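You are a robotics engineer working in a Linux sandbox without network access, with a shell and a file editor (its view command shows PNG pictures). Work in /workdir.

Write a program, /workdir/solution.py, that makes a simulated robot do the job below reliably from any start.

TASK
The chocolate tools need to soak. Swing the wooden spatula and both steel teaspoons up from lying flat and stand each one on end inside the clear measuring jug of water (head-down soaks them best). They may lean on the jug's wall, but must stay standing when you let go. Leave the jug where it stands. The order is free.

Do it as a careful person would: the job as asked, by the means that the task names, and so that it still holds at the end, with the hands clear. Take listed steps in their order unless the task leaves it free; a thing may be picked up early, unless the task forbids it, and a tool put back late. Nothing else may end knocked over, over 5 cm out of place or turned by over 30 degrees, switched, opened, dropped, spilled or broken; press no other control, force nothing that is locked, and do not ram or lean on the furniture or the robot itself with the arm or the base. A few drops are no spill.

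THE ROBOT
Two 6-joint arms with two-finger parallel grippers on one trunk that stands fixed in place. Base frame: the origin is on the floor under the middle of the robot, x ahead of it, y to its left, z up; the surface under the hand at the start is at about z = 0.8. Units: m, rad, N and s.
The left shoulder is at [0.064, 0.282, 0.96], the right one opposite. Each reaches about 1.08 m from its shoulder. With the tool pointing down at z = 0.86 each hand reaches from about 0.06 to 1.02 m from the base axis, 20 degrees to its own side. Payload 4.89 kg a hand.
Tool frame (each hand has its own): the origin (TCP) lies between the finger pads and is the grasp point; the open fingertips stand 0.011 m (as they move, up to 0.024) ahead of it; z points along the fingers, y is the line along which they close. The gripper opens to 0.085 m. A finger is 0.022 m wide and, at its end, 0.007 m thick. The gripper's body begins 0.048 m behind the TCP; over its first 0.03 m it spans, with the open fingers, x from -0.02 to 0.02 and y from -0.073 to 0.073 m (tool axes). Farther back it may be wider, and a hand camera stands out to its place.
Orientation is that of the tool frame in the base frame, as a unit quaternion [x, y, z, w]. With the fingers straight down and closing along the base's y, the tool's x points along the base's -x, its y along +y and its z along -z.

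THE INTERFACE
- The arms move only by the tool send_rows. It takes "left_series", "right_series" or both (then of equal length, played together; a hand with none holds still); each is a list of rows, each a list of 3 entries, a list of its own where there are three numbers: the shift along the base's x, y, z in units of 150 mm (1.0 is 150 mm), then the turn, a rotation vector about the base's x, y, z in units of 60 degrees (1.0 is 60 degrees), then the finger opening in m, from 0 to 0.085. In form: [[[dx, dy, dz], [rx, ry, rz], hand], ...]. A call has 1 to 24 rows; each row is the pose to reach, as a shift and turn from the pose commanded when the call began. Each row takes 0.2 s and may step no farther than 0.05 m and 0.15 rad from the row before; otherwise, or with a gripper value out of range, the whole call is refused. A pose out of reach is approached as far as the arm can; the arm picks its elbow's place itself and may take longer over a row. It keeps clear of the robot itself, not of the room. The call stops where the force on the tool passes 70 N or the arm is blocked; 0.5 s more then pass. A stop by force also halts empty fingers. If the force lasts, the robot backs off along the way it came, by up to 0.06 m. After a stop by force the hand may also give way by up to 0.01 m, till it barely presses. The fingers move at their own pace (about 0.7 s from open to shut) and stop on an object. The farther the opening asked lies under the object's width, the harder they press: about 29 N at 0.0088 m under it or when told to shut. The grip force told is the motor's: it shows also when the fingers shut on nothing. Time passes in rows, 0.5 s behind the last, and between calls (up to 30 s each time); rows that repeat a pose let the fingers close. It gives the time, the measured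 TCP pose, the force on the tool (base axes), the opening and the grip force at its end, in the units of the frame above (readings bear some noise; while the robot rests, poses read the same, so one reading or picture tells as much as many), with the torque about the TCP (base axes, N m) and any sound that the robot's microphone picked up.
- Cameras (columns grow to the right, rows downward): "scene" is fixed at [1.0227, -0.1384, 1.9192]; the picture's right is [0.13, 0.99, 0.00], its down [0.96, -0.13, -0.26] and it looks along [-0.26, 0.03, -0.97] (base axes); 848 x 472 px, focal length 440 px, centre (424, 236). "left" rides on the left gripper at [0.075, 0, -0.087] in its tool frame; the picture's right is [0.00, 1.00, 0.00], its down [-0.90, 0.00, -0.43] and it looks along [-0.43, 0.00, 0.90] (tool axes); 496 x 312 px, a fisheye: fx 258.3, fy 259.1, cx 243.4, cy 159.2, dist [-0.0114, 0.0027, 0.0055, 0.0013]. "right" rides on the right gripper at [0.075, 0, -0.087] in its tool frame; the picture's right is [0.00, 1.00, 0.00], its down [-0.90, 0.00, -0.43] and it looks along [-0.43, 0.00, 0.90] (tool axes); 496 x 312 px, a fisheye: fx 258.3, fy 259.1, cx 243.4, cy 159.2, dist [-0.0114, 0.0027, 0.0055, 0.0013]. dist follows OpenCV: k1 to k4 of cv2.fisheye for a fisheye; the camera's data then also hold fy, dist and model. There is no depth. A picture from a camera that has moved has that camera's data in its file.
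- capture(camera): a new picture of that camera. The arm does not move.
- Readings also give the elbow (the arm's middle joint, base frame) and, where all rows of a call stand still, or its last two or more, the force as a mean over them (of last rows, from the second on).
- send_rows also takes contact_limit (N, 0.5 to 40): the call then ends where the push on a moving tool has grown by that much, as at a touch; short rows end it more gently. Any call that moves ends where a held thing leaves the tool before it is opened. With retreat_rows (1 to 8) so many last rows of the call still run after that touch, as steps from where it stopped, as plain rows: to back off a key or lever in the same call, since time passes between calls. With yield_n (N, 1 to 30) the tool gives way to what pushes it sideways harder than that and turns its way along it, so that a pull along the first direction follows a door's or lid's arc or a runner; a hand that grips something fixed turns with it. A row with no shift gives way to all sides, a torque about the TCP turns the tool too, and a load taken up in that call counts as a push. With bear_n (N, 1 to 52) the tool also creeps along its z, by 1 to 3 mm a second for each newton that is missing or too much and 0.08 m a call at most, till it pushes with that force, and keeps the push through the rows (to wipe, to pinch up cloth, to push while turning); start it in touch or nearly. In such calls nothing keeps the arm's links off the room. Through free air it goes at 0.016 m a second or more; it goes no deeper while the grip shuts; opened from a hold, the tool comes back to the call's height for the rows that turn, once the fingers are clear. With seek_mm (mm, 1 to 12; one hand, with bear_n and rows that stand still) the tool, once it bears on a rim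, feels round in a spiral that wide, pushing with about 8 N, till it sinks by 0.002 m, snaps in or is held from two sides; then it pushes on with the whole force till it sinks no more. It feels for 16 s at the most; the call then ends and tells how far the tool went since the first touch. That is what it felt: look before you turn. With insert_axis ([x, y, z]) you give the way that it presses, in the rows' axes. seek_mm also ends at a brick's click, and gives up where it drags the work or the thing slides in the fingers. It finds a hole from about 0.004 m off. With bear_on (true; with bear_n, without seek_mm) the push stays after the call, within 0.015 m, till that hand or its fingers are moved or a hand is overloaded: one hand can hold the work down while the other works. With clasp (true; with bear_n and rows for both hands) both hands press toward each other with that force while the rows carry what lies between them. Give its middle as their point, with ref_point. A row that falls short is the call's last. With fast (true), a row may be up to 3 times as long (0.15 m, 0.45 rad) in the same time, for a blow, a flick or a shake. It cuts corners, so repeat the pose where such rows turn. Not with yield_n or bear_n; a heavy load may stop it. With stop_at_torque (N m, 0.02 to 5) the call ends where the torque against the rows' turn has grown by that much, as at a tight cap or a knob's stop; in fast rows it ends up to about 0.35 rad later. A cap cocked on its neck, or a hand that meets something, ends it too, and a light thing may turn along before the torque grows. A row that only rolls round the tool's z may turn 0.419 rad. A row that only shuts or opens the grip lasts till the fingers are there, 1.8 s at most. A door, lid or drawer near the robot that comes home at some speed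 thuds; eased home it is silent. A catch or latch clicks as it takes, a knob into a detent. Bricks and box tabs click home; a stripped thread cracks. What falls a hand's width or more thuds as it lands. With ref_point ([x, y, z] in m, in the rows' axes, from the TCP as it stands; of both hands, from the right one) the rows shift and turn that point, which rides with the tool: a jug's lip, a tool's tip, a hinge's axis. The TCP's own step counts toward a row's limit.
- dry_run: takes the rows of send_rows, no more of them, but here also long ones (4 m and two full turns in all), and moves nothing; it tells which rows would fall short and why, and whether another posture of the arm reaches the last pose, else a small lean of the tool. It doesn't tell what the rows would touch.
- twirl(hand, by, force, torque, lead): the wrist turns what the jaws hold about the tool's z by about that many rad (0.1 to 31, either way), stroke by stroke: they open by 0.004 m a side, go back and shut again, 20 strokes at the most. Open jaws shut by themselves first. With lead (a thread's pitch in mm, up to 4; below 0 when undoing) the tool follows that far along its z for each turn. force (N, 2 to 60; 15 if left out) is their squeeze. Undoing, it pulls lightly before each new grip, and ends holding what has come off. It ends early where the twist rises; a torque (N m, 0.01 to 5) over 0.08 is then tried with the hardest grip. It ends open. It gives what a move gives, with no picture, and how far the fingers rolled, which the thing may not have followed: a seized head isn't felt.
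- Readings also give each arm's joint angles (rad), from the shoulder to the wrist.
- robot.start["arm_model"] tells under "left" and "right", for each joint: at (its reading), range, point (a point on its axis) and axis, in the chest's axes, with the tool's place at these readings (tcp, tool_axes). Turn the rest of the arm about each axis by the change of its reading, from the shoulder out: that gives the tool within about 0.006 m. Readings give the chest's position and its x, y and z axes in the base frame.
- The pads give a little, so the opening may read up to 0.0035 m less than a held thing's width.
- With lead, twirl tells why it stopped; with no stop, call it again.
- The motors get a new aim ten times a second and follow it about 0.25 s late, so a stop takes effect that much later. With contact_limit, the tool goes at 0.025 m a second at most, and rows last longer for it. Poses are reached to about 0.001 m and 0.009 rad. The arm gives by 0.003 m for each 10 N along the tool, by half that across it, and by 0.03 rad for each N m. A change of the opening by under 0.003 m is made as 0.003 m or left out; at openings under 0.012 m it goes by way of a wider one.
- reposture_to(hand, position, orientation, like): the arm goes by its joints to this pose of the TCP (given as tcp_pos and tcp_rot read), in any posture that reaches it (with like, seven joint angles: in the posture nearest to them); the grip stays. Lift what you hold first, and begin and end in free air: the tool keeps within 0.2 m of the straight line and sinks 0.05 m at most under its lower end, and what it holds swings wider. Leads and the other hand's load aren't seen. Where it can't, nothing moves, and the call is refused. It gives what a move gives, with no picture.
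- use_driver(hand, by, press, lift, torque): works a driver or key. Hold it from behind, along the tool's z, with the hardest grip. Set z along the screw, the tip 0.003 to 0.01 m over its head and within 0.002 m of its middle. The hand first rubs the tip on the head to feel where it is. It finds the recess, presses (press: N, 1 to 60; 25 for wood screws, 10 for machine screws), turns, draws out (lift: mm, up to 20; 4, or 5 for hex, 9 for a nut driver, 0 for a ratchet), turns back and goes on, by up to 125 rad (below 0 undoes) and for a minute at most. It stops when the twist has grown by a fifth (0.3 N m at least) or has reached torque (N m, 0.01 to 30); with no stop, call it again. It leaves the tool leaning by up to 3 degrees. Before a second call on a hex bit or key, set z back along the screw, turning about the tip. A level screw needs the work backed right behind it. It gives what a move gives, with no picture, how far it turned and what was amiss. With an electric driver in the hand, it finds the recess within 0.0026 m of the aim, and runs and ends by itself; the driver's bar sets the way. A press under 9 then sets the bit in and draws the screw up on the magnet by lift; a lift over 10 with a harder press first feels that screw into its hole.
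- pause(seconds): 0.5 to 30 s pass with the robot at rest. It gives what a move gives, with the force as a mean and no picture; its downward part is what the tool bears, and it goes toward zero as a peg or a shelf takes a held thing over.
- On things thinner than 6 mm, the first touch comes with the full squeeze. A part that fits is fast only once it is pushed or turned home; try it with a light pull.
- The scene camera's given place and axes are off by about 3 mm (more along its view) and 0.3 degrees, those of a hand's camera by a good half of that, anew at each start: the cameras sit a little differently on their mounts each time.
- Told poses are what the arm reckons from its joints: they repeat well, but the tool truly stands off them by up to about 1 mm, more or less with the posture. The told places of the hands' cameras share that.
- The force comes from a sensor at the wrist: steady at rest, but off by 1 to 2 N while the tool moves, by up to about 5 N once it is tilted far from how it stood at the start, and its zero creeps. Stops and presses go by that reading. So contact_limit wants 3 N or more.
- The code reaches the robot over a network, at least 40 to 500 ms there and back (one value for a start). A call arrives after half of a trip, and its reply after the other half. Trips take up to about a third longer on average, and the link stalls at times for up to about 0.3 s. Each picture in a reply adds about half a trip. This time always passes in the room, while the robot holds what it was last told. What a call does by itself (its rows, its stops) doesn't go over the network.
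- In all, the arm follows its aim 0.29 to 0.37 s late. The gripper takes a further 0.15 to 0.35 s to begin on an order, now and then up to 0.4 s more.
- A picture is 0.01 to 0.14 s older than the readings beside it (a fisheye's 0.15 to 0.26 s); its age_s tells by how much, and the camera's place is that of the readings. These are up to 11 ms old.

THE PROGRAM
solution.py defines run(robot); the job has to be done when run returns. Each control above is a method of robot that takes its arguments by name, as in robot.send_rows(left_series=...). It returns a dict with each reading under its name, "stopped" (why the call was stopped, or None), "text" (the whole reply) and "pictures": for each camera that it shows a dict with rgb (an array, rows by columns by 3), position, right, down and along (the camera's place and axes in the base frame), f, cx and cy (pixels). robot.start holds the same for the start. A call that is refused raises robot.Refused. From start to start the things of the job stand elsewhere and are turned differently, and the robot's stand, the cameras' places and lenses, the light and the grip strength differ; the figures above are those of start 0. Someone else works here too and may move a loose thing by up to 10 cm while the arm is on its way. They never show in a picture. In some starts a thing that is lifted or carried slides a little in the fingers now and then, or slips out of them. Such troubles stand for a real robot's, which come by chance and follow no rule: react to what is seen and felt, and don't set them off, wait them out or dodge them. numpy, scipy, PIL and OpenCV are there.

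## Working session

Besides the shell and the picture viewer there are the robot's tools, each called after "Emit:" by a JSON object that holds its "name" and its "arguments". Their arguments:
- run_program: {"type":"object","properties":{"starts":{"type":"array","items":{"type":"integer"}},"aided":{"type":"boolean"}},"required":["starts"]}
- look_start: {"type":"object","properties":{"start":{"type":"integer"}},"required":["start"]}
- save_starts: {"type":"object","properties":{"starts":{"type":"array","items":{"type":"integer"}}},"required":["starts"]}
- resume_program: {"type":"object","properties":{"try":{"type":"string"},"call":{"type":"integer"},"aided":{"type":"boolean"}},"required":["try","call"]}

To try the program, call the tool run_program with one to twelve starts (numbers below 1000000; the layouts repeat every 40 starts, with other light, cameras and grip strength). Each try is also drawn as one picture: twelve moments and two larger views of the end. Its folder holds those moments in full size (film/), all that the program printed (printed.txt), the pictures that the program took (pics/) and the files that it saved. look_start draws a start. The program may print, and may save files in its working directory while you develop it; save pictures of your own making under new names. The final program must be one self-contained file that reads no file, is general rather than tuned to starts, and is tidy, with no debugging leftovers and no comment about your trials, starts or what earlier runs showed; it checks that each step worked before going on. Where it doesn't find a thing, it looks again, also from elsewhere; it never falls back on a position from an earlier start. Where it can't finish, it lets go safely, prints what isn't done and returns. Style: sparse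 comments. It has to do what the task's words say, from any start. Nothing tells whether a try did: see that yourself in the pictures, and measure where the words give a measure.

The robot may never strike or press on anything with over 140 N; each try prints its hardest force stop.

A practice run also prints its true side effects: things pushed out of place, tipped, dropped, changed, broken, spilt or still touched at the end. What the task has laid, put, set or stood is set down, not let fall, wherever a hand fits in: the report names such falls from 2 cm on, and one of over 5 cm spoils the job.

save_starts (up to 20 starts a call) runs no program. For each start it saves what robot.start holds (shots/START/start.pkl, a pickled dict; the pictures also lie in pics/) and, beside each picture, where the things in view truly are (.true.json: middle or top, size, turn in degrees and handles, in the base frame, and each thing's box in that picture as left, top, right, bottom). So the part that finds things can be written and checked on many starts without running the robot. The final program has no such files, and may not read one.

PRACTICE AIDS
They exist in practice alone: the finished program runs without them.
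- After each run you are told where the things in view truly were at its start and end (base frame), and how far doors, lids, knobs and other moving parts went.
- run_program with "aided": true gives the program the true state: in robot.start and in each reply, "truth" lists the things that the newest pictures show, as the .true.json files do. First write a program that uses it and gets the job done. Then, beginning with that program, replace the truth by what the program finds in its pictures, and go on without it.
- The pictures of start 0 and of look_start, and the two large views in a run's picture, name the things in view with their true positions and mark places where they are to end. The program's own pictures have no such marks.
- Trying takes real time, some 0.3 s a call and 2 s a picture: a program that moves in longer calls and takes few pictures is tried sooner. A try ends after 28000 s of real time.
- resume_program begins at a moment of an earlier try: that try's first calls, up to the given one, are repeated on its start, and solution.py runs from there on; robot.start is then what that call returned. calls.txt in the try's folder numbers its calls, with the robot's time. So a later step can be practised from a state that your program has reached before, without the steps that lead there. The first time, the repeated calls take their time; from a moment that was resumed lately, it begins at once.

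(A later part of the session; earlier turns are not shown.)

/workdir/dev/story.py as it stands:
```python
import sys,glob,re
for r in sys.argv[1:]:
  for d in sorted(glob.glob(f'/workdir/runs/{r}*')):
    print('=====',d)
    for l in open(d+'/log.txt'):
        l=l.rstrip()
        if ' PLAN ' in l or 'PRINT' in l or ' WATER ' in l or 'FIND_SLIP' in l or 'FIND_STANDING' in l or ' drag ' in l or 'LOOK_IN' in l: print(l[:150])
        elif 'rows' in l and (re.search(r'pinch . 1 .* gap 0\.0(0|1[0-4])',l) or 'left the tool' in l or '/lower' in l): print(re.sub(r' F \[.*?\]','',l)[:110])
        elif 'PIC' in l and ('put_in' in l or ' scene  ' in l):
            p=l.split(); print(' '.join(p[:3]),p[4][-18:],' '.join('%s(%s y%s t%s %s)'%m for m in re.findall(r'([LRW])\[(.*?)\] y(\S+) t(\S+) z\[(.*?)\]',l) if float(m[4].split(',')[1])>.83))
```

Emit:
{"name": "run_program", "arguments": {"starts": [406,1085,1086,1090,1054,1093,1076,1023], "aided": true}}

```text
start 406: the program ran to its end; ended at 306 s after 194 calls; force stops 0; side effects: none; picture: runs/051_start406/film.png
truly, at the start (base frame, m): stirring spoon middle [0.991, 0.155, 0.807], turned -40.0 degrees; measuring jug middle [0.623, -0.173, 0.872], turned 141.0 degrees; teaspoon middle [1.029, -0.149, 0.807], turned 13.0 degrees; wooden spatula middle [0.569, 0.102, 0.806], turned -90.0 degrees
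truly, at the end (base frame, m): stirring spoon middle [0.622, -0.217, 0.872], turned 74.0 degrees; measuring jug middle [0.623, -0.173, 0.872], turned 141.0 degrees; teaspoon middle [0.668, -0.178, 0.872], turned -171.0 degrees; wooden spatula middle [0.6, -0.144, 0.951], turned -55.0 degrees
truly, parts that move: ink pad lid turns from 0 (shut) to 178 (open) degrees: 178 at the start, 178 to 178 on the way, 178 at the end
306 The spatula and both teaspoons stand in the jug.

start 1085: the program ran to its end; ended at 1706 s after 851 calls; force stops 0; side effects: none; picture: runs/051_start1085/film.png
truly, at the start (base frame, m): stirring spoon middle [0.979, 0.176, 0.807], turned -165.0 degrees; measuring jug middle [0.816, -0.284, 0.872], turned -74.0 degrees; teaspoon middle [0.964, -0.135, 0.807], turned 165.0 degrees; wooden spatula middle [0.679, 0.247, 0.806], turned 93.0 degrees
truly, at the end (base frame, m): stirring spoon middle [0.847, -0.268, 0.872], turned 172.0 degrees; measuring jug middle [0.816, -0.284, 0.872], turned -74.0 degrees; teaspoon middle [0.805, -0.305, 0.872], turned 73.0 degrees; wooden spatula middle [0.774, -0.234, 0.951], turned -35.0 degrees
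1462 Trying again: the way of the right hand is out of reach
1464 Backing off: the way of the right hand is out of reach
1706 The spatula and both teaspoons stand in the jug.

start 1086: the program ran to its end; ended at 337 s after 216 calls; force stops 0; side effects: none; picture: runs/051_start1086/film.png
truly, at the start (base frame, m): stirring spoon middle [0.991, 0.155, 0.807], turned -40.0 degrees; measuring jug middle [0.623, -0.173, 0.872], turned 141.0 degrees; teaspoon middle [1.029, -0.149, 0.807], turned 13.0 degrees; wooden spatula middle [0.569, 0.102, 0.806], turned -90.0 degrees
truly, at the end (base frame, m): stirring spoon middle [0.623, -0.216, 0.872], turned 69.0 degrees; measuring jug middle [0.623, -0.173, 0.872], turned 141.0 degrees; teaspoon middle [0.668, -0.175, 0.872], turned -174.0 degrees; wooden spatula middle [0.601, -0.143, 0.951], turned -48.0 degrees
truly, parts that move: ink pad lid turns from 0 (shut) to 178 (open) degrees: 178 at the start, 178 to 178 on the way, 178 at the end
43 Trying again: missed the teaspoon
337 The spatula and both teaspoons stand in the jug.

start 1090: the program ran to its end; ended at 750 s after 522 calls; force stops 0; side effects: none; picture: runs/051_start1090/film.png
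truly, at the start (base frame, m): stirring spoon middle [1.024, 0.247, 0.807], turned -19.0 degrees; measuring jug middle [0.826, -0.117, 0.872], turned 79.0 degrees; teaspoon middle [1.042, -0.11, 0.807], turned -58.0 degrees; wooden spatula middle [0.759, 0.153, 0.806], turned 22.0 degrees
truly, at the end (base frame, m): stirring spoon middle [0.857, -0.125, 0.872], turned -172.0 degrees; measuring jug middle [0.826, -0.117, 0.872], turned 79.0 degrees; teaspoon middle [0.827, -0.098, 0.871], turned -105.0 degrees; wooden spatula middle [0.79, -0.092, 0.951], turned -44.0 degrees
258 Trying again: no teaspoon in sight on the table
342 Trying again: no teaspoon in sight on the table
556 Trying again: the jug is not where it seemed
652 Trying again: the jug is nowhere to be seen
746 Trying again: the jug is nowhere to be seen
750 Not seen standing in the jug: teaspoon

start 1054: the program ran to its end; ended at 339 s after 204 calls; force stops 0; side effects: none; picture: runs/051_start1054/film.png
truly, at the start (base frame, m): stirring spoon middle [0.902, 0.08, 0.807], turned -151.0 degrees; measuring jug middle [0.671, -0.223, 0.872], turned 177.0 degrees; teaspoon middle [0.858, -0.19, 0.807], turned 31.0 degrees; wooden spatula middle [0.647, 0.333, 0.806], turned -144.0 degrees
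truly, at the end (base frame, m): stirring spoon middle [0.706, -0.248, 0.871], turned 124.0 degrees; measuring jug middle [0.671, -0.223, 0.872], turned 177.0 degrees; teaspoon middle [0.7, -0.191, 0.872], turned -118.0 degrees; wooden spatula middle [0.635, -0.228, 0.95], turned 5.0 degrees
150 Trying again: no teaspoon within reach at [1.11 0.46 0.8 ]
338 The spatula and both teaspoons stand in the jug.

start 1093: the program ran to its end; ended at 675 s after 428 calls; force stops 0; side effects: none; picture: runs/051_start1093/film.png
truly, at the start (base frame, m): stirring spoon middle [0.868, 0.117, 0.807], turned -51.0 degrees; measuring jug middle [0.653, -0.205, 0.872], turned -50.0 degrees; teaspoon middle [1.109, -0.274, 0.807], turned -162.0 degrees; wooden spatula middle [0.711, 0.174, 0.806], turned -74.0 degrees
truly, at the end (base frame, m): stirring spoon middle [0.669, -0.217, 0.872], turned 145.0 degrees; measuring jug middle [0.653, -0.205, 0.872], turned -50.0 degrees; teaspoon middle [0.653, -0.16, 0.872], turned -111.0 degrees; wooden spatula middle [0.593, -0.193, 0.95], turned 0.0 degrees
truly, parts that move: ink pad lid turns from 0 (shut) to 178 (open) degrees: 178 at the start, 178 to 178 on the way, 178 at the end
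39 Trying again: the left hand did not arrive (stopped in row 3 (left hand): the held thing left the tool; the commanded pose is now the measured one)
147 Trying again: lost the teaspoon
279 Trying again: the right hand did not arrive (stopped in row 3 (right hand): the held thing left the tool; the commanded pose is now the measured one)
344 Trying again: the teaspoon has rolled in the fingers
403 Trying again: the right hand did not arrive (stopped in row 9 (right hand): the held thing left the tool; the commanded pose is now the measured one)
439 Trying again: the right hand did not arrive (stopped in row 3 (right hand): the held thing left the tool; the commanded pose is now the measured one)
495 Trying again: the teaspoon has rolled in the fingers
675 The spatula and both teaspoons stand in the jug.

start 1076: the program ran to its end; ended at 799 s after 452 calls; force stops 0; side effects: none; picture: runs/051_start1076/film.png
truly, at the start (base frame, m): stirring spoon middle [0.827, 0.393, 0.807], turned -102.0 degrees; measuring jug middle [0.661, -0.243, 0.872], turned 142.0 degrees; teaspoon middle [1.031, -0.272, 0.807], turned 97.0 degrees; wooden spatula middle [0.691, 0.091, 0.806], turned -65.0 degrees
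truly, at the end (base frame, m): stirring spoon middle [0.655, -0.284, 0.871], turned 59.0 degrees; measuring jug middle [0.661, -0.243, 0.872], turned 141.0 degrees; teaspoon middle [0.707, -0.252, 0.872], turned -177.0 degrees; wooden spatula middle [0.648, -0.206, 0.951], turned -64.0 degrees; bent silver twist tie middle [0.727, -0.587, 0.801]
truly, parts that move: ink pad lid turns from 0 (shut) to 178 (open) degrees: 178 at the start, 178 to 178 on the way, 178 at the end; peg jaw turns from 0 (shut) to 14 (open) degrees: -0 at the start, -0 to -0 on the way, -0 at the end
94 Trying again: the right hand did not arrive (stopped in row 3 (right hand): the held thing left the tool; the commanded pose is now the measured one)
392 Trying again: the teaspoon has rolled in the fingers
448 Trying again: the right hand did not arrive (stopped in row 3 (right hand): the held thing left the tool; the commanded pose is now the measured one)
499 Trying again: the teaspoon has rolled in the fingers
557 Trying again: the right hand did not arrive (stopped in row 3 (right hand): the held thing left the tool; the commanded pose is now the measured one)
604 Trying again: the right hand did not arrive (stopped in row 3 (right hand): the held thing left the tool; the commanded pose is now the measured one)
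718 Trying again: the left hand did not arrive (stopped in row 3 (left hand): the held thing left the tool; the commanded pose is now the measured one)
798 The spatula and both teaspoons stand in the jug.

start 1023: the program ran to its end; ended at 348 s after 200 calls; force stops 0; side effects: none; picture: runs/051_start1023/film.png
truly, at the start (base frame, m): stirring spoon middle [1.047, 0.197, 0.807], turned -148.0 degrees; measuring jug middle [0.698, -0.075, 0.872], turned -66.0 degrees; teaspoon middle [1.079, -0.197, 0.807], turned -166.0 degrees; wooden spatula middle [0.696, 0.284, 0.806], turned 78.0 degrees
truly, at the end (base frame, m): stirring spoon middle [0.723, -0.08, 0.872], turned 140.0 degrees; measuring jug middle [0.698, -0.075, 0.872], turned -66.0 degrees; teaspoon middle [0.704, -0.03, 0.872], turned -107.0 degrees; wooden spatula middle [0.642, -0.074, 0.951], turned 19.0 degrees
truly, parts that move: ink pad lid turns from 0 (shut) to 178 (open) degrees: 178 at the start, 178 to 178 on the way, 178 at the end
347 The spatula and both teaspoons stand in the jug.
```

```bash
cd /workdir/dev; wc -l src/*.py; python story.py 051_start1090 | cut -c1-220 | head -150
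```

```text
  150 src/a_head.py
  293 src/b_see.py
  207 src/c_arm.py
  414 src/d_plan.py
  375 src/e_job.py
  148 src/z_debug.py
 1587 total
===== /workdir/runs/051_start1090
   8.7 PLAN [Grip(left u-0.003 tilt-32 rev1 skew20 c0.68), teaspoon(0.821 0.080 y0 s1.00)] 8.3s
  59.4 PLAN [Grip(right u-0.033 tilt56 rev0 skew0 c0.02), None] 0.0s
  73.5 PLAN [Grip(right u-0.033 tilt51 rev0 skew0 c0.02), None] 0.0s
103.1 PIC 6 put_in/look_at_jug L(0.771, -0.059, 1.04 y-166 t62 0.974, 1.106)
 103.1 FIND_SLIP [0.0, 0.015] 0.1s
 112.6   rows put_in/lower r 8 [0.8431, -0.1244, 0.938] gap 0.0075
 117.1   rows put_in/lower r 24 [0.8426, -0.1246, 0.9175] gap 0.0075 TOUCH
118.2 PIC 7 put_in/lower L(0.852, -0.123, 0.873 y-159 t83 0.802, 0.944)
128.2 PIC 8 let_go/look_at_jug L(0.857, -0.125, 0.872 y-172 t78 0.801, 0.942)
 128.2 FIND_STANDING [0.146, 0.908] 0.0s
 133.7 PLAN [Hook(right u0.046 tilt56 rev0 skew96 c0.67) beside 0.000, teaspoon(1.024 -0.150 y-57 s1.00)] 2.5s
 133.7 PLAN [Hook(right u0.046 tilt56 rev0 skew96 c0.67) beside 0.000, teaspoon(1.024 -0.150 y-57 s1.00)] 2.1s
 245.6 FIND_STANDING [0.751, 0.099] 0.0s
 249.8 FIND_STANDING [1.661, 0.137] 0.1s
 255.5 FIND_STANDING [-1.472, 0.067] 0.1s
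 258.3 FIND_STANDING [-1.079, 0.049] 0.0s
 258.3 PRINT Trying again: no teaspoon in sight on the table
 329.1 FIND_STANDING [0.736, 0.161] 0.0s
 333.1 FIND_STANDING [1.661, 0.157] 0.0s
 338.7 FIND_STANDING [-1.152, -0.003] 0.0s
 341.6 FIND_STANDING [-1.114, 0.051] 0.0s
 341.6 PRINT Trying again: no teaspoon in sight on the table
 347.0 PLAN [Grip(left u-0.035 tilt50 rev0 skew0 c0.04), None] 0.0s
388.1 PIC 35 put_in/look_at_jug L(0.857, -0.125, 0.872 y-172 t78 0.801, 0.942) W(0.775, -0.007, 1.116 y150 t65 0.978, 1.253)
 388.1 FIND_SLIP [-0.004, -0.008] 0.1s
 397.6   rows put_in/lower l 8 [0.7759, -0.0751, 1.0094] gap 0.012
 401.5   rows put_in/lower l 24 [0.7759, -0.075, 0.9936] gap 0.012 TOUCH
402.6 PIC 36 put_in/lower L(0.857, -0.125, 0.872 y-172 t78 0.801, 0.942) W(0.792, -0.093, 0.951 y-46 t98 0.803, 1.099)
408.6 PIC 37 put_in/let_go L(0.857, -0.125, 0.872 y-172 t78 0.801, 0.942) W(0.79, -0.092, 0.951 y-45 t99 0.803, 1.099)
 408.6 FIND_STANDING [2.282, 0.991] 0.0s
 414.3 PLAN [Grip(right u-0.030 tilt48 rev1 skew-50 c1.85), teaspoon(0.751 -0.360 y120 s1.00)] 5.7s
 414.3 PLAN [Grip(right u-0.030 tilt48 rev1 skew-50 c1.85), teaspoon(0.751 -0.360 y120 s1.00)] 6.8s
 477.9 PLAN [Grip(right u-0.033 tilt56 rev0 skew0 c0.00), None] 0.0s
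 488.7 PLAN [Grip(right u-0.033 tilt51 rev0 skew0 c0.41), None] 0.0s
516.7 PIC 42 put_in/look_at_jug L(0.857, -0.125, 0.872 y-172 t78 0.801, 0.942) R(0.749, -0.181, 1.04 y-82 t61 0.974, 1.106) W(0.79, -0.092, 0.951 y-45 t99 0.803, 1.099)
520.6 PIC 43 put_in/look_at_jug L(0.857, -0.125, 0.872 y-172 t78 0.801, 0.942) R(0.871, -0.202, 1.039 y-122 t61 0.973, 1.105) W(0.79, -0.092, 0.951 y-45 t99 0.803, 1.099)
 520.6 FIND_SLIP [0.0, 0.0] 0.1s
 530.1   rows put_in/lower r 8 [0.8257, -0.1156, 0.9379] gap 0.0075
 534.4   rows put_in/lower r 24 [0.8253, -0.1153, 0.9191] gap 0.0075 TOUCH
535.5 PIC 44 put_in/lower L(0.857, -0.125, 0.872 y-172 t78 0.801, 0.942) R(0.826, -0.105, 0.873 y-114 t83 0.802, 0.944) W(0.79, -0.092, 0.951 y-45 t99 0.803, 1.099)
546.2 PIC 45 let_go/look_at_jug L(0.857, -0.125, 0.872 y-172 t78 0.801, 0.942) R(0.827, -0.098, 0.871 y-105 t77 0.801, 0.942) W(0.79, -0.092, 0.951 y-44 t99 0.803, 1.099)
549.4 PIC 46 let_go/look_at_jug L(0.857, -0.125, 0.872 y-172 t78 0.801, 0.942) R(0.827, -0.098, 0.871 y-105 t77 0.801, 0.942) W(0.79, -0.092, 0.951 y-44 t99 0.803, 1.099)
553.2 PIC 47 let_go/look_at_jug L(0.857, -0.125, 0.872 y-172 t78 0.801, 0.942) R(0.827, -0.098, 0.871 y-105 t77 0.801, 0.942) W(0.79, -0.092, 0.951 y-44 t99 0.803, 1.099)
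556.4 PIC 48 let_go/look_at_jug L(0.857, -0.125, 0.872 y-172 t78 0.801, 0.942) R(0.827, -0.098, 0.871 y-105 t77 0.801, 0.942) W(0.79, -0.092, 0.951 y-44 t99 0.803, 1.099)
 556.4 PRINT Trying again: the jug is not where it seemed
 652.3 PRINT Trying again: the jug is nowhere to be seen
 745.9 PRINT Trying again: the jug is nowhere to be seen
 749.5 PRINT Not seen standing in the jug: teaspoon
749.5 PIC 87 L[0.857, L(0.857, -0.125, 0.872 y-172 t78 0.801, 0.942) R(0.827, -0.098, 0.871 y-105 t77 0.801, 0.942) W(0.79, -0.092, 0.951 y-44 t99 0.803, 1.099)
```

```bash
cd /workdir/dev; cat src/e_job.py
```

```text
# ---------------------------------------------------------------- the job

LIKELY = {SPOON: 0.55, SPATULA: 0.43}
SURE = {SPOON: 0.47, SPATULA: 0.42}
WIDEST_GAP = {SPOON: 0.0105, SPATULA: 0.016}
JUG_LIKELY, JUG_SURE, STANDS_SURE = 0.2, 0.27, 0.35
ROLLED_GAP = 0.0042
NEAR, REACH = 1.0, 1.19
SWEEP = grid((0.75, 0.92), (-0.3, 0.0, 0.3), (TABLE,))


class Job:
    def __init__(self, robot):
        self.robot, self.readings = robot, dict(robot.start)
        self.troubles = (Interrupted, robot.Refused)
        self.arms = [Arm(robot, side, self.readings) for side in ("left", "right")]
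        self.standing, self.misses, self.vain_searches = [], [], []
        self.room = self.jug_in_scene = self.taken = None
        self.rolls = 0

    @property
    def todo(self):
        done = Counter(tool.shape for tool in self.standing if tool.seen)
        return list((Counter([SPOON, SPOON, SPATULA]) - done).elements())

    def view(self, camera, low, high, cell):
        self.readings.update(self.robot.pause(seconds=0.5))
        picture = self.robot.capture(camera=camera)["pictures"][camera]
        hidden = np.any([silhouette(picture, *arm.balls()) for arm in self.arms], 0)
        return TopView({**picture, "hidden": hidden}, low, high, cell)

    def close_view(self, arm, middle, half):
        return self.view(arm.side, middle - half, middle + half, 0.001)

    def nearest(self, place):
        return min(self.arms, key=lambda arm: np.linalg.norm(arm.base - place))

    def go(self, arm, position, axes, held=NOTHING):
        """Travel to a pose; an empty hand opens out of its camera's way only once it is there."""
        for other in self.arms:
            if other is not arm:
                self.park(other)
        goal = arm.solve(position, axes)
        if not np.isfinite(strain(goal)):
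            raise Interrupted(f"the {arm.side} hand cannot reach {position.round(2)}")
        arm.follow(self.room.route(arm, goal, held))
        if not len(held) and arm.opening < WIDE:
            arm.grip(WIDE)

    def park(self, arm):
        if np.abs(arm.joints - arm.home).max() > 0.1 and not arm.holds:
            arm.follow(self.room.route(arm, arm.home, NOTHING))

    def rise(self, arm):
        """Lift the hand and what it holds clear of the table, and out of the jug if they are in it."""
        points = np.vstack([hand_points(arm.opening, 0.02), self.taken[0].held() if arm.holds else NOTHING])
        points = carried(arm.position, arm.axes, points)
        at_jug = np.linalg.norm((points - self.room.jug.position)[:, :2], axis=1) < RIM_RADIUS
        height = (np.where(at_jug, JUG_RIM, CLUTTER_TOP) + 0.02 - points[:, 2]).max()
        if height > 0:
            arm.line(arm.position + height * self.room.way_up(points), step=0.015)

    def overlook(self, place, half):
        """A view of a stretch of the table from a hand's camera high above it."""
        arm = self.nearest(place)
        inward, back = bearing(arm.base - place), np.array([0.13, 0.2, 0.27, 0.34])
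        position, axes = place + back[:, None] * heading(inward) + 0.34 * UP, tool_axes(inward, 0.26 - 2 * back)
        best = np.argmin(strain(arm.solve(position, axes)) + back)
        self.go(arm, position[best], axes[best])
        return self.close_view(arm, place, half)

    def sweep(self):
        """Views of the whole table, from other places at each search so that the fingers hide other parts."""
        for place in SWEEP + 0.06 * heading(2 * len(self.vain_searches)):
            with suppress(Interrupted):
                yield self.overlook(place, 0.3)

    def find_jug(self, scene):
        """Settle where the jug stands, unless the scene camera shows it unmoved."""
        in_scene = scene.find_jug()
        if self.jug_in_scene and apart(in_scene, self.jug_in_scene) < 0.005:
            return
        self.room = Room(scene, in_scene, self.standing)
        for guess in chain([in_scene], (view.find_jug() for view in self.sweep())):
            if guess.score > JUG_LIKELY:
                self.room, arm = Room(scene, guess, self.standing), self.nearest(guess.position)
                with suppress(Interrupted):
                    self.look_at_jug(arm, bearing(arm.base - guess.position))
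                    self.jug_in_scene = in_scene
                    return
        self.vain_searches.append(Jug)
        raise Interrupted("the jug is nowhere to be seen")

    def look_at_jug(self, arm, yaw, held=NOTHING):
        """Bring the jug's place up to date from above; gives the view."""
        for rank in (0, 2, 4, 0):
            poses, jug = self.room.lookouts(arm, yaw, held), self.room.jug
            if not poses:
                break
            self.go(arm, *poses[rank % len(poses)], held)
            view = self.close_view(arm, jug.position, 0.22)
            seen = view.find_jug()
            if seen.score > JUG_SURE + 0.3 * apart(seen, jug):
                self.room.jug = Jug(seen.position, jug.yaw)
                if apart(seen, jug) < 0.025:
                    return view
        self.jug_in_scene = None
        raise Interrupted("the jug is not where it seemed")

    def candidates(self, view, shape, known):
        """What may be a tool that still lies on the table and is no part of a known one; the likeliest first."""
        def merit(tool):
            misses = sum(apart(tool, miss) < 0.03 for miss in self.misses)
            return tool.score + 0.03 * self.vain_searches.count(shape) - 0.12 * misses

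        found = [tool for tool in view.find_tools(shape)
                 if merit(tool) > LIKELY[shape] and not view.behind(self.room.jug, tool.position, 0.055)
                 and not any(other.covers(tool.points, 0.015).mean() > 0.8 for other in known)
                 and np.hypot(*(tool.points - self.nearest(tool.position).base).T[:2]).min() < REACH]
        return sorted(found, key=merit, reverse=True)[:self.todo.count(shape)]

    def survey(self):
        """The tool to take next: the teaspoons come first, as the spatula would stand in the hand's way."""
        scene = self.view("scene", (0.36, -0.7), (1.3, 0.75), 0.002)
        self.find_jug(scene)
        known = []
        for shape in reversed(dict.fromkeys(self.todo)):
            known += self.candidates(scene, shape, known)
        shape = min(self.todo, key=lambda shape: self.vain_searches.count(shape) + (shape is SPATULA))
        likely = [tool for tool in known if tool.shape is shape]
        for found in chain([likely], (self.candidates(view, shape, known) for view in self.sweep())):
            if found:
                others = [tool for tool in known if tool is not found[0]]
                self.room = Room(scene, self.room.jug, self.standing, [found[0], *others])
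                return found[0]
        self.vain_searches.append(shape)
        self.misses.clear()
        if self.taken and self.taken[0].shape is shape:
            self.recount(shape)
        raise Interrupted(f"no {shape.name} in sight on the table")

    def spot_again(self, view, tool, trust=0.0):
        """The tool as a close view shows it; elsewhere than it was, and most of all on another, it must match well."""
        def merit(seen):
            moved = np.clip(apart(seen, tool) / 0.03 - 0.5, 0, 1)
            overlap = max((other.covers(seen.points, 0.02).mean() for other in self.room.others), default=0)
            return seen.score - moved * (0.1 + 0.2 * overlap) + trust * (apart(seen, tool) < 0.006)

        best = max(view.find_tools(tool.shape), key=merit)
        return best if merit(best) > SURE[tool.shape] else None

    def hover_over(self, tool, finals, patience):
        """Bring a hand over a tool; gives the pick, the tool as seen from there, and where to move it first."""
        for looks in range(5):
            pick, spot = self.room.plan(self.arms, tool, finals, patience)
            if pick is None:
                break
            position, axes = pick.pose(tool)
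            self.go(pick.arm, position + pick.grip.hover(axes, self.room.way_up(tool.points)), axes)
            half = tool.shape.end + 0.13
            seen = self.spot_again(self.close_view(pick.arm, tool.position, half), tool, 0.08 * (looks > 0))
            if seen and self.still_fits(pick, tool, seen):
                return pick, seen, spot
            if not seen:
                pick.arm.failures[pick.grip] += 1
                seen = self.spot_again(self.overlook(tool.position, half), tool)
            if not seen:
                break
            tool = seen
        self.misses.append(tool)
        raise Interrupted(f"no {tool.shape.name} to take hold of at {tool.position.round(2)}")

    def still_fits(self, pick, planned, seen):
        cost = self.room.reach_down(pick.arm, pick.grip, seen.position[None], np.array([seen.yaw]), pick.skew)[0]
        return apart(planned, seen) < 0.025 and abs(wrap(planned.yaw - seen.yaw)) < 0.2 and cost < pick.cost + 1

    def drag(self, pick, tool, spot):
        arm, shift = pick.arm, spot.position - tool.position
        position, axes = pick.pose(tool)
        position, up = position - 0.004 * unit(shift), self.room.way_up(tool.points)
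        arm.failures[pick.grip.station, pick.grip.beside] += 1
        arm.grip(0.0)
        arm.move(position + APPROACH * up, axes)
        if arm.touch_down(position, up, 0.016):
            arm.feel(arm.position + 1.2 * shift, 0.004, 15)
        self.rise(arm)

    def pick_up(self, pick, tool):
        arm, grip, up = pick.arm, pick.grip, self.room.way_up(tool.points)
        position, axes = pick.pose(tool)
        arm.grip(grip.opening(pick.skew))
        arm.move(position + APPROACH * up, axes)
        on_table = arm.touch_down(position + (fingertip(0.01) - fingertip(arm.opening)) * axes[:, 2], up, 0.004)
        if on_table:
            arm.move(arm.position + 0.0005 * UP)
            arm.pinch()
            if arm.gap > WIDEST_GAP[tool.shape]:
                arm.grip(max(0.034, arm.gap + 0.01))
                self.misses.append(tool)
        self.taken = grip, position, axes
        if not arm.holds:
            arm.failures[grip] += 1
            raise Interrupted(f"missed the {tool.shape.name}" if on_table else "the fingers did not meet the table")
        arm.move(arm.position + 0.03 * up, step=0.012)
        arm.move(position + LIFT * up, step=0.025)
        if not arm.holds:
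            raise Interrupted(f"lost the {tool.shape.name}")

    def lay_down(self, arm, grip, position, axes):
        up = self.room.way_up(carried(position, axes, grip.held()))
        self.go(arm, position + LIFT * up, axes, grip.held())
        arm.move(position + 0.03 * up)
        self.set_down(arm, position - 0.006 * up)

    def set_down(self, arm, lowest):
        arm.feel(lowest, 0.002)
        arm.move(arm.position + 0.001 * UP)
        arm.grip(0.034)
        self.rise(arm)

    def check_hold(self, arm, shape):
        """A teaspoon that has rolled onto its faces between the pads would topple when let go."""
        if not arm.holds:
            raise Interrupted(f"lost the {shape.name}")
        if arm.gap < ROLLED_GAP and self.rolls < 12:
            self.rolls += 1
            raise Interrupted(f"the {shape.name} has rolled in the fingers")

    def put_in(self, arm, taken):
        grip, blocked = taken, []
        for _ in range(4):
            self.check_hold(arm, grip.shape)
            stand = self.room.stand(arm, grip, blocked)
            if stand:
                yaw = stand.side + np.pi * (stand.axes[:, 0] @ heading(stand.side) < 0)
                picture = self.look_at_jug(arm, yaw, grip.held()).picture
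                self.check_hold(arm, grip.shape)
                grip = taken.as_seen(picture, arm)
                stand = self.room.stand(arm, grip, blocked)
            if not stand:
                break
            self.go(arm, stand.position + ABOVE_JUG, stand.axes, grip.held())
            self.check_hold(arm, grip.shape)
            if self.lower(arm, stand):
                self.check_hold(arm, grip.shape)
                return self.let_go(arm, stand)
            blocked.append(stand)
            arm.move(stand.position + ABOVE_JUG, step=0.015)
        raise Interrupted(f"the {grip.shape.name} does not get down to the jug's floor")

    def lower(self, arm, stand):
        """Lower the held tool; gives whether it now rests on the floor with the jug's water round it."""
        if arm.feel(stand.position + 0.016 * UP, 0.02):
            return False
        if stand.shape is SPOON and self.rolls > 1:
            # Bearing on the floor hard enough to feel it keeps rolling this teaspoon: stop just short.
            arm.feel(stand.position + 0.003 * UP, 0.0013, 3)
        elif not arm.feel(stand.position - 0.018 * UP, 0.0013, 3):
            return False
        place = self.room.jug.position
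        return arm.position[2] < stand.position[2] + 0.013 and self.close_view(arm, place, 0.2).shows_water(place)

    def let_go(self, arm, stand):
        arm.move(arm.position + 0.0005 * UP)
        arm.grip(0.016 if stand.shape is SPOON else 0.045)
        self.standing.append(Standing(stand.shape, stand.side, seen=False))
        arm.move(arm.position + stand.retreat, step=0.015)
        if stand.shape is SPOON:
            arm.move(arm.position + 0.06 * UP)
            view = self.look_at_jug(arm, stand.side + np.pi)
        else:
            view = self.close_view(arm, self.room.jug.position, 0.3)
        if not self.confirm(view, stand.shape, stand.side + span(0.4, 0.02)):
            self.recount(stand.shape)

    def confirm(self, view, shape, sides):
        """Gives whether the view shows one more tool standing in the jug on one of these sides, and notes it."""
        for other in self.standing:
            sides = sides[np.abs(wrap(sides - other.side)) >= 0.6 * other.seen]
        side, match = view.find_standing(shape, self.room.jug, sides) if len(sides) else (0, 0)
        if match > STANDS_SURE:
            self.standing[:] = [other for other in self.standing if other.seen or other.shape is not shape]
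            self.standing.append(Standing(shape, side, seen=True))
        return match > STANDS_SURE

    def recount(self, shape):
        """Look across the jug from all round for a tool that is not accounted for."""
        self.clear_hands()
        arm = self.nearest(self.room.jug.position)
        for turn in (0, 1.6, -1.6, np.pi):
            view = self.look_at_jug(arm, bearing(arm.base - self.room.jug.position) + turn)
            if self.confirm(view, shape, bearing(self.room.jug.position - view.camera) + span(1.0, 0.02)):
                return

    def take(self, tool, finals):
        """Work toward holding a tool in one of the final grips; gives the pick once it is held so."""
        for patience in (0.9, 2.0, 4.0, 8.0):
            pick, tool, spot = self.hover_over(tool, finals, patience)
            if isinstance(pick.grip, Hook):
                self.drag(pick, tool, spot)
                break
            self.pick_up(pick, tool)
            if spot is None:
                return pick
            self.lay_down(pick.arm, pick.grip, *pick.grip.pose(spot.position, level_axes(spot.yaw)))
            tool = spot
        return None

    def rake_in(self, far):
        """Draw a teaspoon that no fingertip reaches nearer with the spatula."""
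        room, rakes = self.room, {}
        tools = sorted(room.others, key=lambda tool: tool.shape is SPOON)
        spoon = self.spot_again(self.overlook(far.position, 0.2), far)
        if spoon and spoon.score > LIKELY[SPOON] and tools and tools[0].shape is SPATULA:
            rakes = {(arm, grip): room.rake(arm, grip, spoon) for arm, grip in product(self.arms, raking_grips())}
        finals = [(arm, grip, rake.cost) for (arm, grip), rake in rakes.items() if rake]
        if not finals:
            self.misses.append(far)
            raise Interrupted(f"no teaspoon within reach at {far.position.round(2)}")
        self.room = Room(room.view, room.jug, self.standing, [*tools, spoon])
        if pick := self.take(tools[0], finals):
            arm, rake = pick.arm, rakes[pick.arm, pick.grip]
            self.go(arm, rake.position + LIFT * UP, rake.axes, pick.grip.held())
            self.misses.append(far)
            arm.feel(rake.position, 0.005)
            arm.feel(arm.position + rake.stroke, 0.005, 8)

    def stand_next(self):
        tool = self.survey()
        finals = self.room.finals(self.arms, tool.shape)
        far = tool.shape is SPOON and np.linalg.norm(tool.position - self.nearest(tool.position).base) > NEAR
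        if far and self.room.plan(self.arms, tool, finals, 8.0)[0] is None:
            self.rake_in(tool)
        elif pick := self.take(tool, finals):
            self.put_in(pick.arm, pick.grip)

    def withdraw(self, arm):
        """Rise, lay a tool that is still held back where it was, and park."""
        if arm.opening == 0 and not arm.holds:
            arm.grip(0.016)
        self.rise(arm)
        if arm.holds:
            self.lay_down(arm, *self.taken)
        self.park(arm)

    def clear_hands(self):
        for arm, tries_left in product(self.arms, (2, 1, 0)):
            try:
                self.withdraw(arm)
            except self.troubles as trouble:
                print("Backing off:", trouble)
                with suppress(*self.troubles):
                    if arm.holds and not tries_left:
                        self.set_down(arm, np.array([*arm.position[:2], TABLE]))
                    arm.line(arm.position + 0.05 * UP, step=0.02)

    def run(self):
        for _ in range(60):
            try:
                self.stand_next()
            except self.troubles as trouble:
                print("Trying again:", trouble)
            self.clear_hands()
            if not self.todo or len(self.vain_searches) == 4:
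                break
        if self.todo:
            print("Not seen standing in the jug:", ", ".join(shape.name for shape in self.todo))
        else:
            print("The spatula and both teaspoons stand in the jug.")


def run(robot):
    Job(robot).run()
```

```bash
cd /workdir/dev; cat src/b_see.py
```

```text
# ---------------------------------------------------------------- seeing

def project(picture, points):
    """Pixel coordinates of base-frame points."""
    d = (points - picture["position"]) @ np.array([picture["right"], picture["down"], picture["along"]]).T
    if picture.get("model") == "fisheye":
        off = np.hypot(d[..., 0], d[..., 1]) + 1e-9
        angle = np.arctan2(off, d[..., 2])
        scale = angle * np.polyval([*picture["dist"][::-1], 1], angle ** 2) / off
    else:
        scale = 1 / np.maximum(d[..., 2], 1e-3)
    return np.stack([picture["cx"] - 0.5 + picture["f"] * scale * d[..., 0],
                     picture["cy"] - 0.5 + picture.get("fy", picture["f"]) * scale * d[..., 1]], -1)


def pixels(image, uv, outside=0):
    uv = uv.astype(np.float32)
    return cv2.remap(image, uv[..., 0], uv[..., 1], cv2.INTER_LINEAR, borderValue=outside)


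def silhouette(picture, centres, radii):
    """The pixels that these balls cover."""
    mask = np.zeros(picture["rgb"].shape[:2], np.uint8)
    depths = (centres - picture["position"]) @ np.array(picture["along"])
    for pixel, depth, radius in zip(project(picture, centres), depths, radii):
        if depth > 1.3 * radius:
            cv2.circle(mask, tuple(int(c) for c in pixel), int(picture["f"] * radius / depth) + 2, 1, -1)
    return mask > 0


def seen_from(picture, origin, axes):
    """The picture as if a tool at this pose lay flat at the origin of the table."""
    turned = {name: np.array(picture[name]) @ axes for name in ("right", "down", "along")}
    return {**picture, **turned, "position": (picture["position"] - origin) @ axes + TABLE * UP}


def correlation(values, model, shrink=0.01):
    """Row-wise correlation with a model over the values that are not NaN, shrunk where they vary little."""
    seen = np.isfinite(values)
    count = np.maximum(seen.sum(-1, keepdims=True), 1)
    a = np.where(seen, values - np.nansum(values, -1, keepdims=True) / count, 0)
    b = seen * (model - (seen * model).sum(-1, keepdims=True) / count)
    spread = np.sqrt(((a * a).sum(-1) + shrink * count[..., 0]) * ((b * b).sum(-1) + 1e-6))
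    return (a * b).sum(-1) / spread


def climb(score, start, steps, rounds):
    """Pattern search with shrinking steps."""
    best, steps = np.array(start, float), np.array(steps, float)
    pattern = grid(*[(-1, -0.5, 0, 0.5, 1)] * len(best))
    for _ in range(rounds):
        trials = best + pattern * steps
        values = score(trials)
        best, steps = trials[values.argmax()], steps * 0.6
    return best, values.max()


def channels(rgb):
    """Lightness, yellowness and redness."""
    r, g, b = np.moveaxis(np.log(rgb.astype(np.float32) + 8), -1, 0)
    return np.array([(r + g + b) / 3, (r + g) / 2 - b, r - g - 0.25 * (g - b)])


class TopView:
    """A picture laid flat on the table, with maps of its edges and of how it differs from bare wood."""

    def __init__(self, picture, low, high, cell):
        self.picture, self.low, self.cell = picture, np.array(low[:2], float), cell
        self.camera = np.array(picture["position"])
        x, y = np.meshgrid(np.arange(low[0], high[0], cell), np.arange(low[1], high[1], cell), indexing="ij")
        self.places = np.stack([x, y, np.full_like(x, TABLE)], -1)
        self.pixel = max(cell, np.linalg.norm(self.places.mean((0, 1)) - self.camera) / picture["f"])
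        uv = project(picture, self.places)
        self.seen = ndimage.binary_erosion(pixels(np.float32(~picture["hidden"]), uv) > 0.99, iterations=3)
        self.rgb = pixels(picture["rgb"], uv)
        self.colour = channels(self.rgb)
        wood = channels(self.background(0.11))
        self.light, self.yellow, self.red = self.colour - wood
        steel = np.maximum(-self.yellow / np.maximum(wood[1], 0.12), -1.1 * self.light - 0.15)
        self.maps = {"steel": self.masked(np.clip(steel, 0, 0.9)),
                     "red": self.masked(np.clip(12 * self.red, -0.6, 1.2))}
        self.grey = self.masked(self.smooth(-self.colour[1] - 0.5 * self.colour[0], max(0.0015, self.pixel) / 2))
        self.edges = self.edge_field()
        oddness = np.maximum(np.abs(self.yellow), 0.4 * np.abs(self.light))
        self.busy = np.float32(np.clip(3 * oddness - 0.2, 0, 1) * self.seen)

    def masked(self, values):
        return np.where(self.seen, values, np.nan).astype(np.float32)

    def smooth(self, values, size):
        return cv2.GaussianBlur(np.nan_to_num(values), (0, 0), size / self.cell)

    def background(self, size):
        step = max(1, round(size / self.cell / 30))
        small = self.rgb[::step, ::step].copy()
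        seen = self.seen[::step, ::step]
        if seen.any():
            small[~seen] = np.median(small[seen], 0)
        return cv2.resize(cv2.medianBlur(small, round(size / self.cell / step) | 1), self.rgb.shape[1::-1])

    def edge_field(self):
        """Cosine and sine of twice the edge direction, faded where there is only grain."""
        gx, gy = np.gradient([weight * self.smooth(c, 0.5 * self.pixel)
                              for weight, c in zip((1, 1, 2), self.colour)], axis=(1, 2))
        xx, yy, xy = (self.smooth((a * b).sum(0), 0.6 * self.pixel) for a, b in ((gx, gx), (gy, gy), (gx, gy)))
        grain = np.percentile((xx + yy)[self.seen], 25) if self.seen.any() else 1.0
        return np.array([yy - xx, -2 * xy]) / (xx + yy + 5 * grain + 1e-12) * self.seen

    def on_table(self, points):
        """Where the camera sees these points against the table."""
        ray = points - self.camera
        return self.camera[:2] + ray[..., :2] * (TABLE - self.camera[2]) / np.minimum(ray[..., 2:], -1e-3)

    def at(self, values, points, outside=np.nan):
        cells = ((self.on_table(points) - self.low) / self.cell)[..., ::-1]
        return pixels(values, cells.reshape(-1, cells.shape[-2], 2), outside).reshape(cells.shape[:-1])

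    def edge_match(self, points, angles):
        cos, sin = (self.at(field.astype(np.float32), points, 0) for field in self.edges)
        return (cos * np.cos(2 * angles) + sin * np.sin(2 * angles)).mean(-1)

    def outline_search(self, points, angles, beside, yaws, count):
        """The best poses (x, y, yaw) of an outline anywhere in the view."""
        level, step = points[:, 2].mean(), round(0.004 / self.cell)
        scale = (self.camera[2] - TABLE) / (self.camera[2] - TABLE - level)
        fields = [self.smooth(field, 0.002)[::step, ::step].astype(np.float32) for field in self.edges]
        weights = np.concatenate([1.5 - np.cos(angles) ** 8, 0.7 * (np.cos(angles) ** 8 - 1.5)])
        points, angles = np.vstack([points, beside]), np.tile(angles, 2)
        half = int(np.linalg.norm(points[:, :2], axis=1).max() * scale / (step * self.cell)) + 2
        best, best_yaw = np.full(fields[0].shape, -np.inf), np.zeros(fields[0].shape)
        for yaw in yaws:
            cells = np.rint((points @ level_axes(yaw).T)[:, :2] * scale / (step * self.cell)).astype(int) + half
            score = 0
            for field, wave in zip(fields, (np.cos, np.sin)):
                kernel = np.zeros((2 * half + 1, 2 * half + 1), np.float32)
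                np.add.at(kernel, tuple(cells.T), wave(2 * (angles + yaw)) * weights)
                score = score + cv2.filter2D(field, -1, kernel, borderType=cv2.BORDER_CONSTANT)
            best_yaw[score > best] = yaw
            best = np.maximum(best, score)
        top = best == ndimage.maximum_filter(best, 7)
        order = np.argsort(-best[top])[:count]
        places = self.camera[:2] + (self.places[::step, ::step][top][order, :2] - self.camera[:2]) / scale
        return np.column_stack([places, best_yaw[top][order]])

    def part_match(self, shape, part, position, axes, unseen):
        """How well a stretch of a tool shows at each of these poses; what is out of view counts as given."""
        (edge, angles, beside), (patch, cover) = shape.outline(*part), shape.patch(*part, 1.7 * self.pixel)
        colours = self.at(self.maps[shape.colour], carried(position, axes, patch))
        share = np.isfinite(colours).mean(-1)
        edges = self.edge_match(carried(position, axes, edge), angles + bearing(axes[..., 0])[:, None])
        match = ((1 - shape.trust) * np.minimum(edges / np.maximum(share, 0.3), 1)
                 + shape.trust * correlation(colours, cover)
                 - 0.4 * self.at(self.busy, carried(position, axes, beside), 0.3).mean(-1))
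        weight = np.minimum(1, 1.6 * share)
        return weight * match + (1 - weight) * unseen

    def tool_match(self, shape, poses):
        def match(position, axes):
            each = [self.part_match(shape, part, position, axes, unseen)
                    for part, unseen in zip(shape.parts, (0.3, 0.3, 0.0))]
            return 0.35 * np.mean(each, 0) + 0.35 * np.min(each, 0) + 0.3 * each[-1]

        places, flat = np.column_stack([poses[:, :2], np.full(len(poses), TABLE)]), level_axes(poses[:, 2])
        if shape is SPATULA:
            return match(places, flat)
        # Unlike a tray's rim, a teaspoon's neck has wood on both sides.
        beside = [self.at(self.maps["steel"], carried(places, flat, BESIDE_NECK * [1, side, 1])) for side in (-1, 1)]
        return (np.maximum(match(places, flat), match(places + 0.015 * UP, flat @ FACE_DOWN) - 0.04)
                - 0.26 * np.nan_to_num(beside).mean(-1).max(0))

    def find_tools(self, shape):
        """Tools of one shape, the best match first."""
        score = partial(self.tool_match, shape)
        poses = self.outline_search(*shape.outline(), np.arange(0, 2 * np.pi, 0.007 / shape.end), 500)
        poses = poses[np.argsort(-np.maximum(score(poses), score(poses + [0, 0, np.pi])))[:30]]
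        nudges = grid((0,), (-0.002, 0, 0.002), np.array([-0.0025, 0, 0.0025, np.pi * shape.end]) / shape.end)
        trials = np.array([pose + np.column_stack([nudges[:, 1:2] * heading(pose[2] + np.pi / 2)[:2], nudges[:, 2]])
                           for pose in poses])
        values = np.array([score(trial) for trial in trials])
        found = []
        for i in np.argsort(-values.max(1))[:8]:
            pose = trials[i, values[i].argmax()]
            pose, value = climb(score, pose, (0.005, 0.005, 0.004 / shape.end), 5)
            found.append(Lying(shape, np.array([*pose[:2], TABLE]), wrap(pose[2]), value))
        found.sort(key=lambda tool: -tool.score)
        return [tool for i, tool in enumerate(found) if all(apart(tool, other) > 0.02 for other in found[:i])]

    def find_slip(self, shape, station):
        """How far a tool that should lie at the origin has slid toward its head and pivoted about a station."""
        def score(trials):
            slide, pivot, yaw = trials.T
            axes = Rotation.from_euler("ZY", np.column_stack([yaw, pivot])).as_matrix()
            position = [station, 0, TABLE] + (slide - station)[:, None] * axes[..., 0]
            match = self.part_match(shape, shape.parts[-1], position, axes, 0.2)
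            return match - 6 * np.abs(slide) - 0.7 * np.abs(pivot) - 5 * yaw ** 2

        trials = grid(np.arange(-0.024, 0.01, 0.004), np.radians(range(-6, 19, 2)), np.radians((-2, 0, 2)))
        return climb(score, trials[score(trials).argmax()], (0.004, 0.02, 0.02), 4)[0][:2]

    def circle_match(self, places, radius, level, contrast):
        """How clearly a level circle shows about each place, greyer inside than out."""
        angles = np.linspace(0, 2 * np.pi, 90, endpoint=False)
        ring, width = heading(angles), max(0.0015, self.pixel)
        centre = np.column_stack([places, np.full(len(places), level)])[:, None]
        inner, outer = (self.at(self.grey, centre + ring * (radius + side * width)) for side in (-1, 1))
        step = np.nan_to_num(np.tanh((inner - outer) / contrast)).mean(1)
        return (step + self.edge_match(centre + ring * radius, angles + np.pi / 2)) / 2

    def water_match(self, places):
        return self.circle_match(places, WATER_RADIUS, JUG_WATER, 0.1)

    def shows_water(self, place):
        """Whether the water's edge shows about a place, as far as it lies in view."""
        edge = place + WATER_RADIUS * heading(COMPASS) + (JUG_WATER - TABLE) * UP
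        in_view = np.isfinite(self.at(self.grey, edge)).mean()
        return climb(self.water_match, place[:2], (0.005, 0.005), 4)[1] >= 0.26 * in_view

    def opacity(self, places):
        """How far the change of colour across the water's edge and the rim exceeds a clear jug's slight shade."""
        excess = 0
        for level, *radii in ((JUG_WATER, 0.03, 0.06), (JUG_RIM, 0.055, 0.064)):
            centre = np.column_stack([places, np.full(len(places), level)])[:, None]
            inner, outer = (np.stack([self.at(self.masked(c), centre + radius * heading(COMPASS))
                                      for c in self.colour], -1) for radius in radii)
            step = np.nan_to_num(inner - outer)
            excess += np.median(np.abs(step - np.clip(step, *JUG_SHADE)).sum(-1), 1)
        return excess

    def find_jug(self):
        """The place at which both the water's edge and the rim of something clear show best."""
        def score(places):
            water, rim = self.water_match(places), self.circle_match(places, RIM_RADIUS, JUG_RIM, 0.05)
            return 0.5 * water + 0.2 * rim + 0.3 * np.minimum(water, rim)

        angles = np.linspace(0, 2 * np.pi, 90, endpoint=False)
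        edge = heading(angles) * WATER_RADIUS + (JUG_WATER - TABLE) * UP
        places = self.outline_search(edge, angles + np.pi / 2, edge - 0.025 * heading(angles), [0], 40)[:, :2]
        places = places[np.argsort(self.opacity(places) - score(places))[:8]]
        places = np.array([climb(score, trials[score(trials).argmax()], (0.003, 0.003), 4)[0]
                           for trials in places[:, None] + grid(span(0.021, 0.003), span(0.021, 0.003))])
        values = score(places) - self.opacity(places)
        position = np.array([*places[values.argmax()], TABLE])
        return Jug(position, self.handle_yaw(position), values.max())

    def behind(self, jug, points, radius):
        """Which of these places on the table the jug covers in the picture."""
        centres = self.on_table(jug.position + np.linspace(0, JUG_RIM - TABLE, 4)[:, None] * UP)
        return np.linalg.norm(points[..., None, :2] - centres, axis=-1).min(-1) < radius

    def handle_yaw(self, position):
        """The direction in which the jug's handle shows best as a bar with two edges."""
        bar = np.array([[r, 0, 0.132] for r in np.arange(0.066, 0.094, 0.002)])
        strip = [carried(position, level_axes(COMPASS), bar + [0, v, 0]) for v in (-0.015, -0.009, 0, 0.009, 0.015)]
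        grey = self.masked(self.smooth(-self.colour[1], 0.0025))
        left, middle, right = (self.at(grey, points) for points in strip[::2])
        paler = np.nan_to_num(np.tanh((2 * middle - left - right - 0.7 * np.abs(left - right)) / 0.15)).mean(1)
        edges = np.minimum(*(self.edge_match(points, COMPASS[:, None]) for points in strip[1::2]))
        return COMPASS[np.argmax(paler + edges)]

    def find_standing(self, shape, jug, sides):
        """The side on which a handle shows best as it leans from the jug's floor to its wall, and the match."""
        def score(trials):
            out, across, side = trials.T[..., None]
            foot = out[..., None] * heading(side) + across[..., None] * heading(side + np.pi / 2)
            way = (RIM_RADIUS - 0.006) * heading(side) - foot
            way[..., 2] = np.sqrt(np.minimum(4 * shape.end ** 2 - dot(way, way), (JUG_RIM - JUG_FLOOR) ** 2))
            length = np.linspace(shape.end - shape.parts[-1][0], 0.135, 20)[:, None]
            middle = jug.position + (JUG_FLOOR - TABLE) * UP + foot + length * unit(way)
            wide = shape.width(shape.end - length) * unit(np.cross(way, UP))
            angles = bearing(np.gradient(self.on_table(middle), axis=1))
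            edges = [self.edge_match(middle + sign * wide, angles) for sign in (-1, 1)]
            return (np.min(edges, 0) + np.mean(edges, 0)) / 2

        trials = grid((-0.035, -0.015, 0.005, 0.02), span(0.03, 0.003), sides)
        best, value = climb(score, trials[score(trials).argmax()], (0.005, 0.0015, 0.01), 3)
        return best[2], value

    def front_edge(self, before):
        """The table's near edge: the clearest long step from floor to wood in front of a given x."""
        step = np.diff(self.smooth(self.colour[0] + 2 * self.colour[1], 0.003), axis=0)
        step = np.sort(np.where(self.seen[1:] & self.seen[:-1], np.abs(step), 0), axis=1)
        strength = step[:, step.shape[1] // 2:step.shape[1] * 3 // 4].mean(1)
        x = self.places[1:, 0, 0]
        return x[np.where(x < before - 0.04, strength, -1).argmax()]

    def clutter(self):
        """Places that are not bare wood."""
        light, yellow, _ = self.colour - channels(self.background(0.3))
        odd = ((np.abs(self.yellow) > 0.13) | (np.abs(self.light) > 0.22) | (np.abs(self.red) > 0.08)
               | (yellow < -0.2) | (light < -0.5))
        return ndimage.binary_closing(odd & self.seen, iterations=2)
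```

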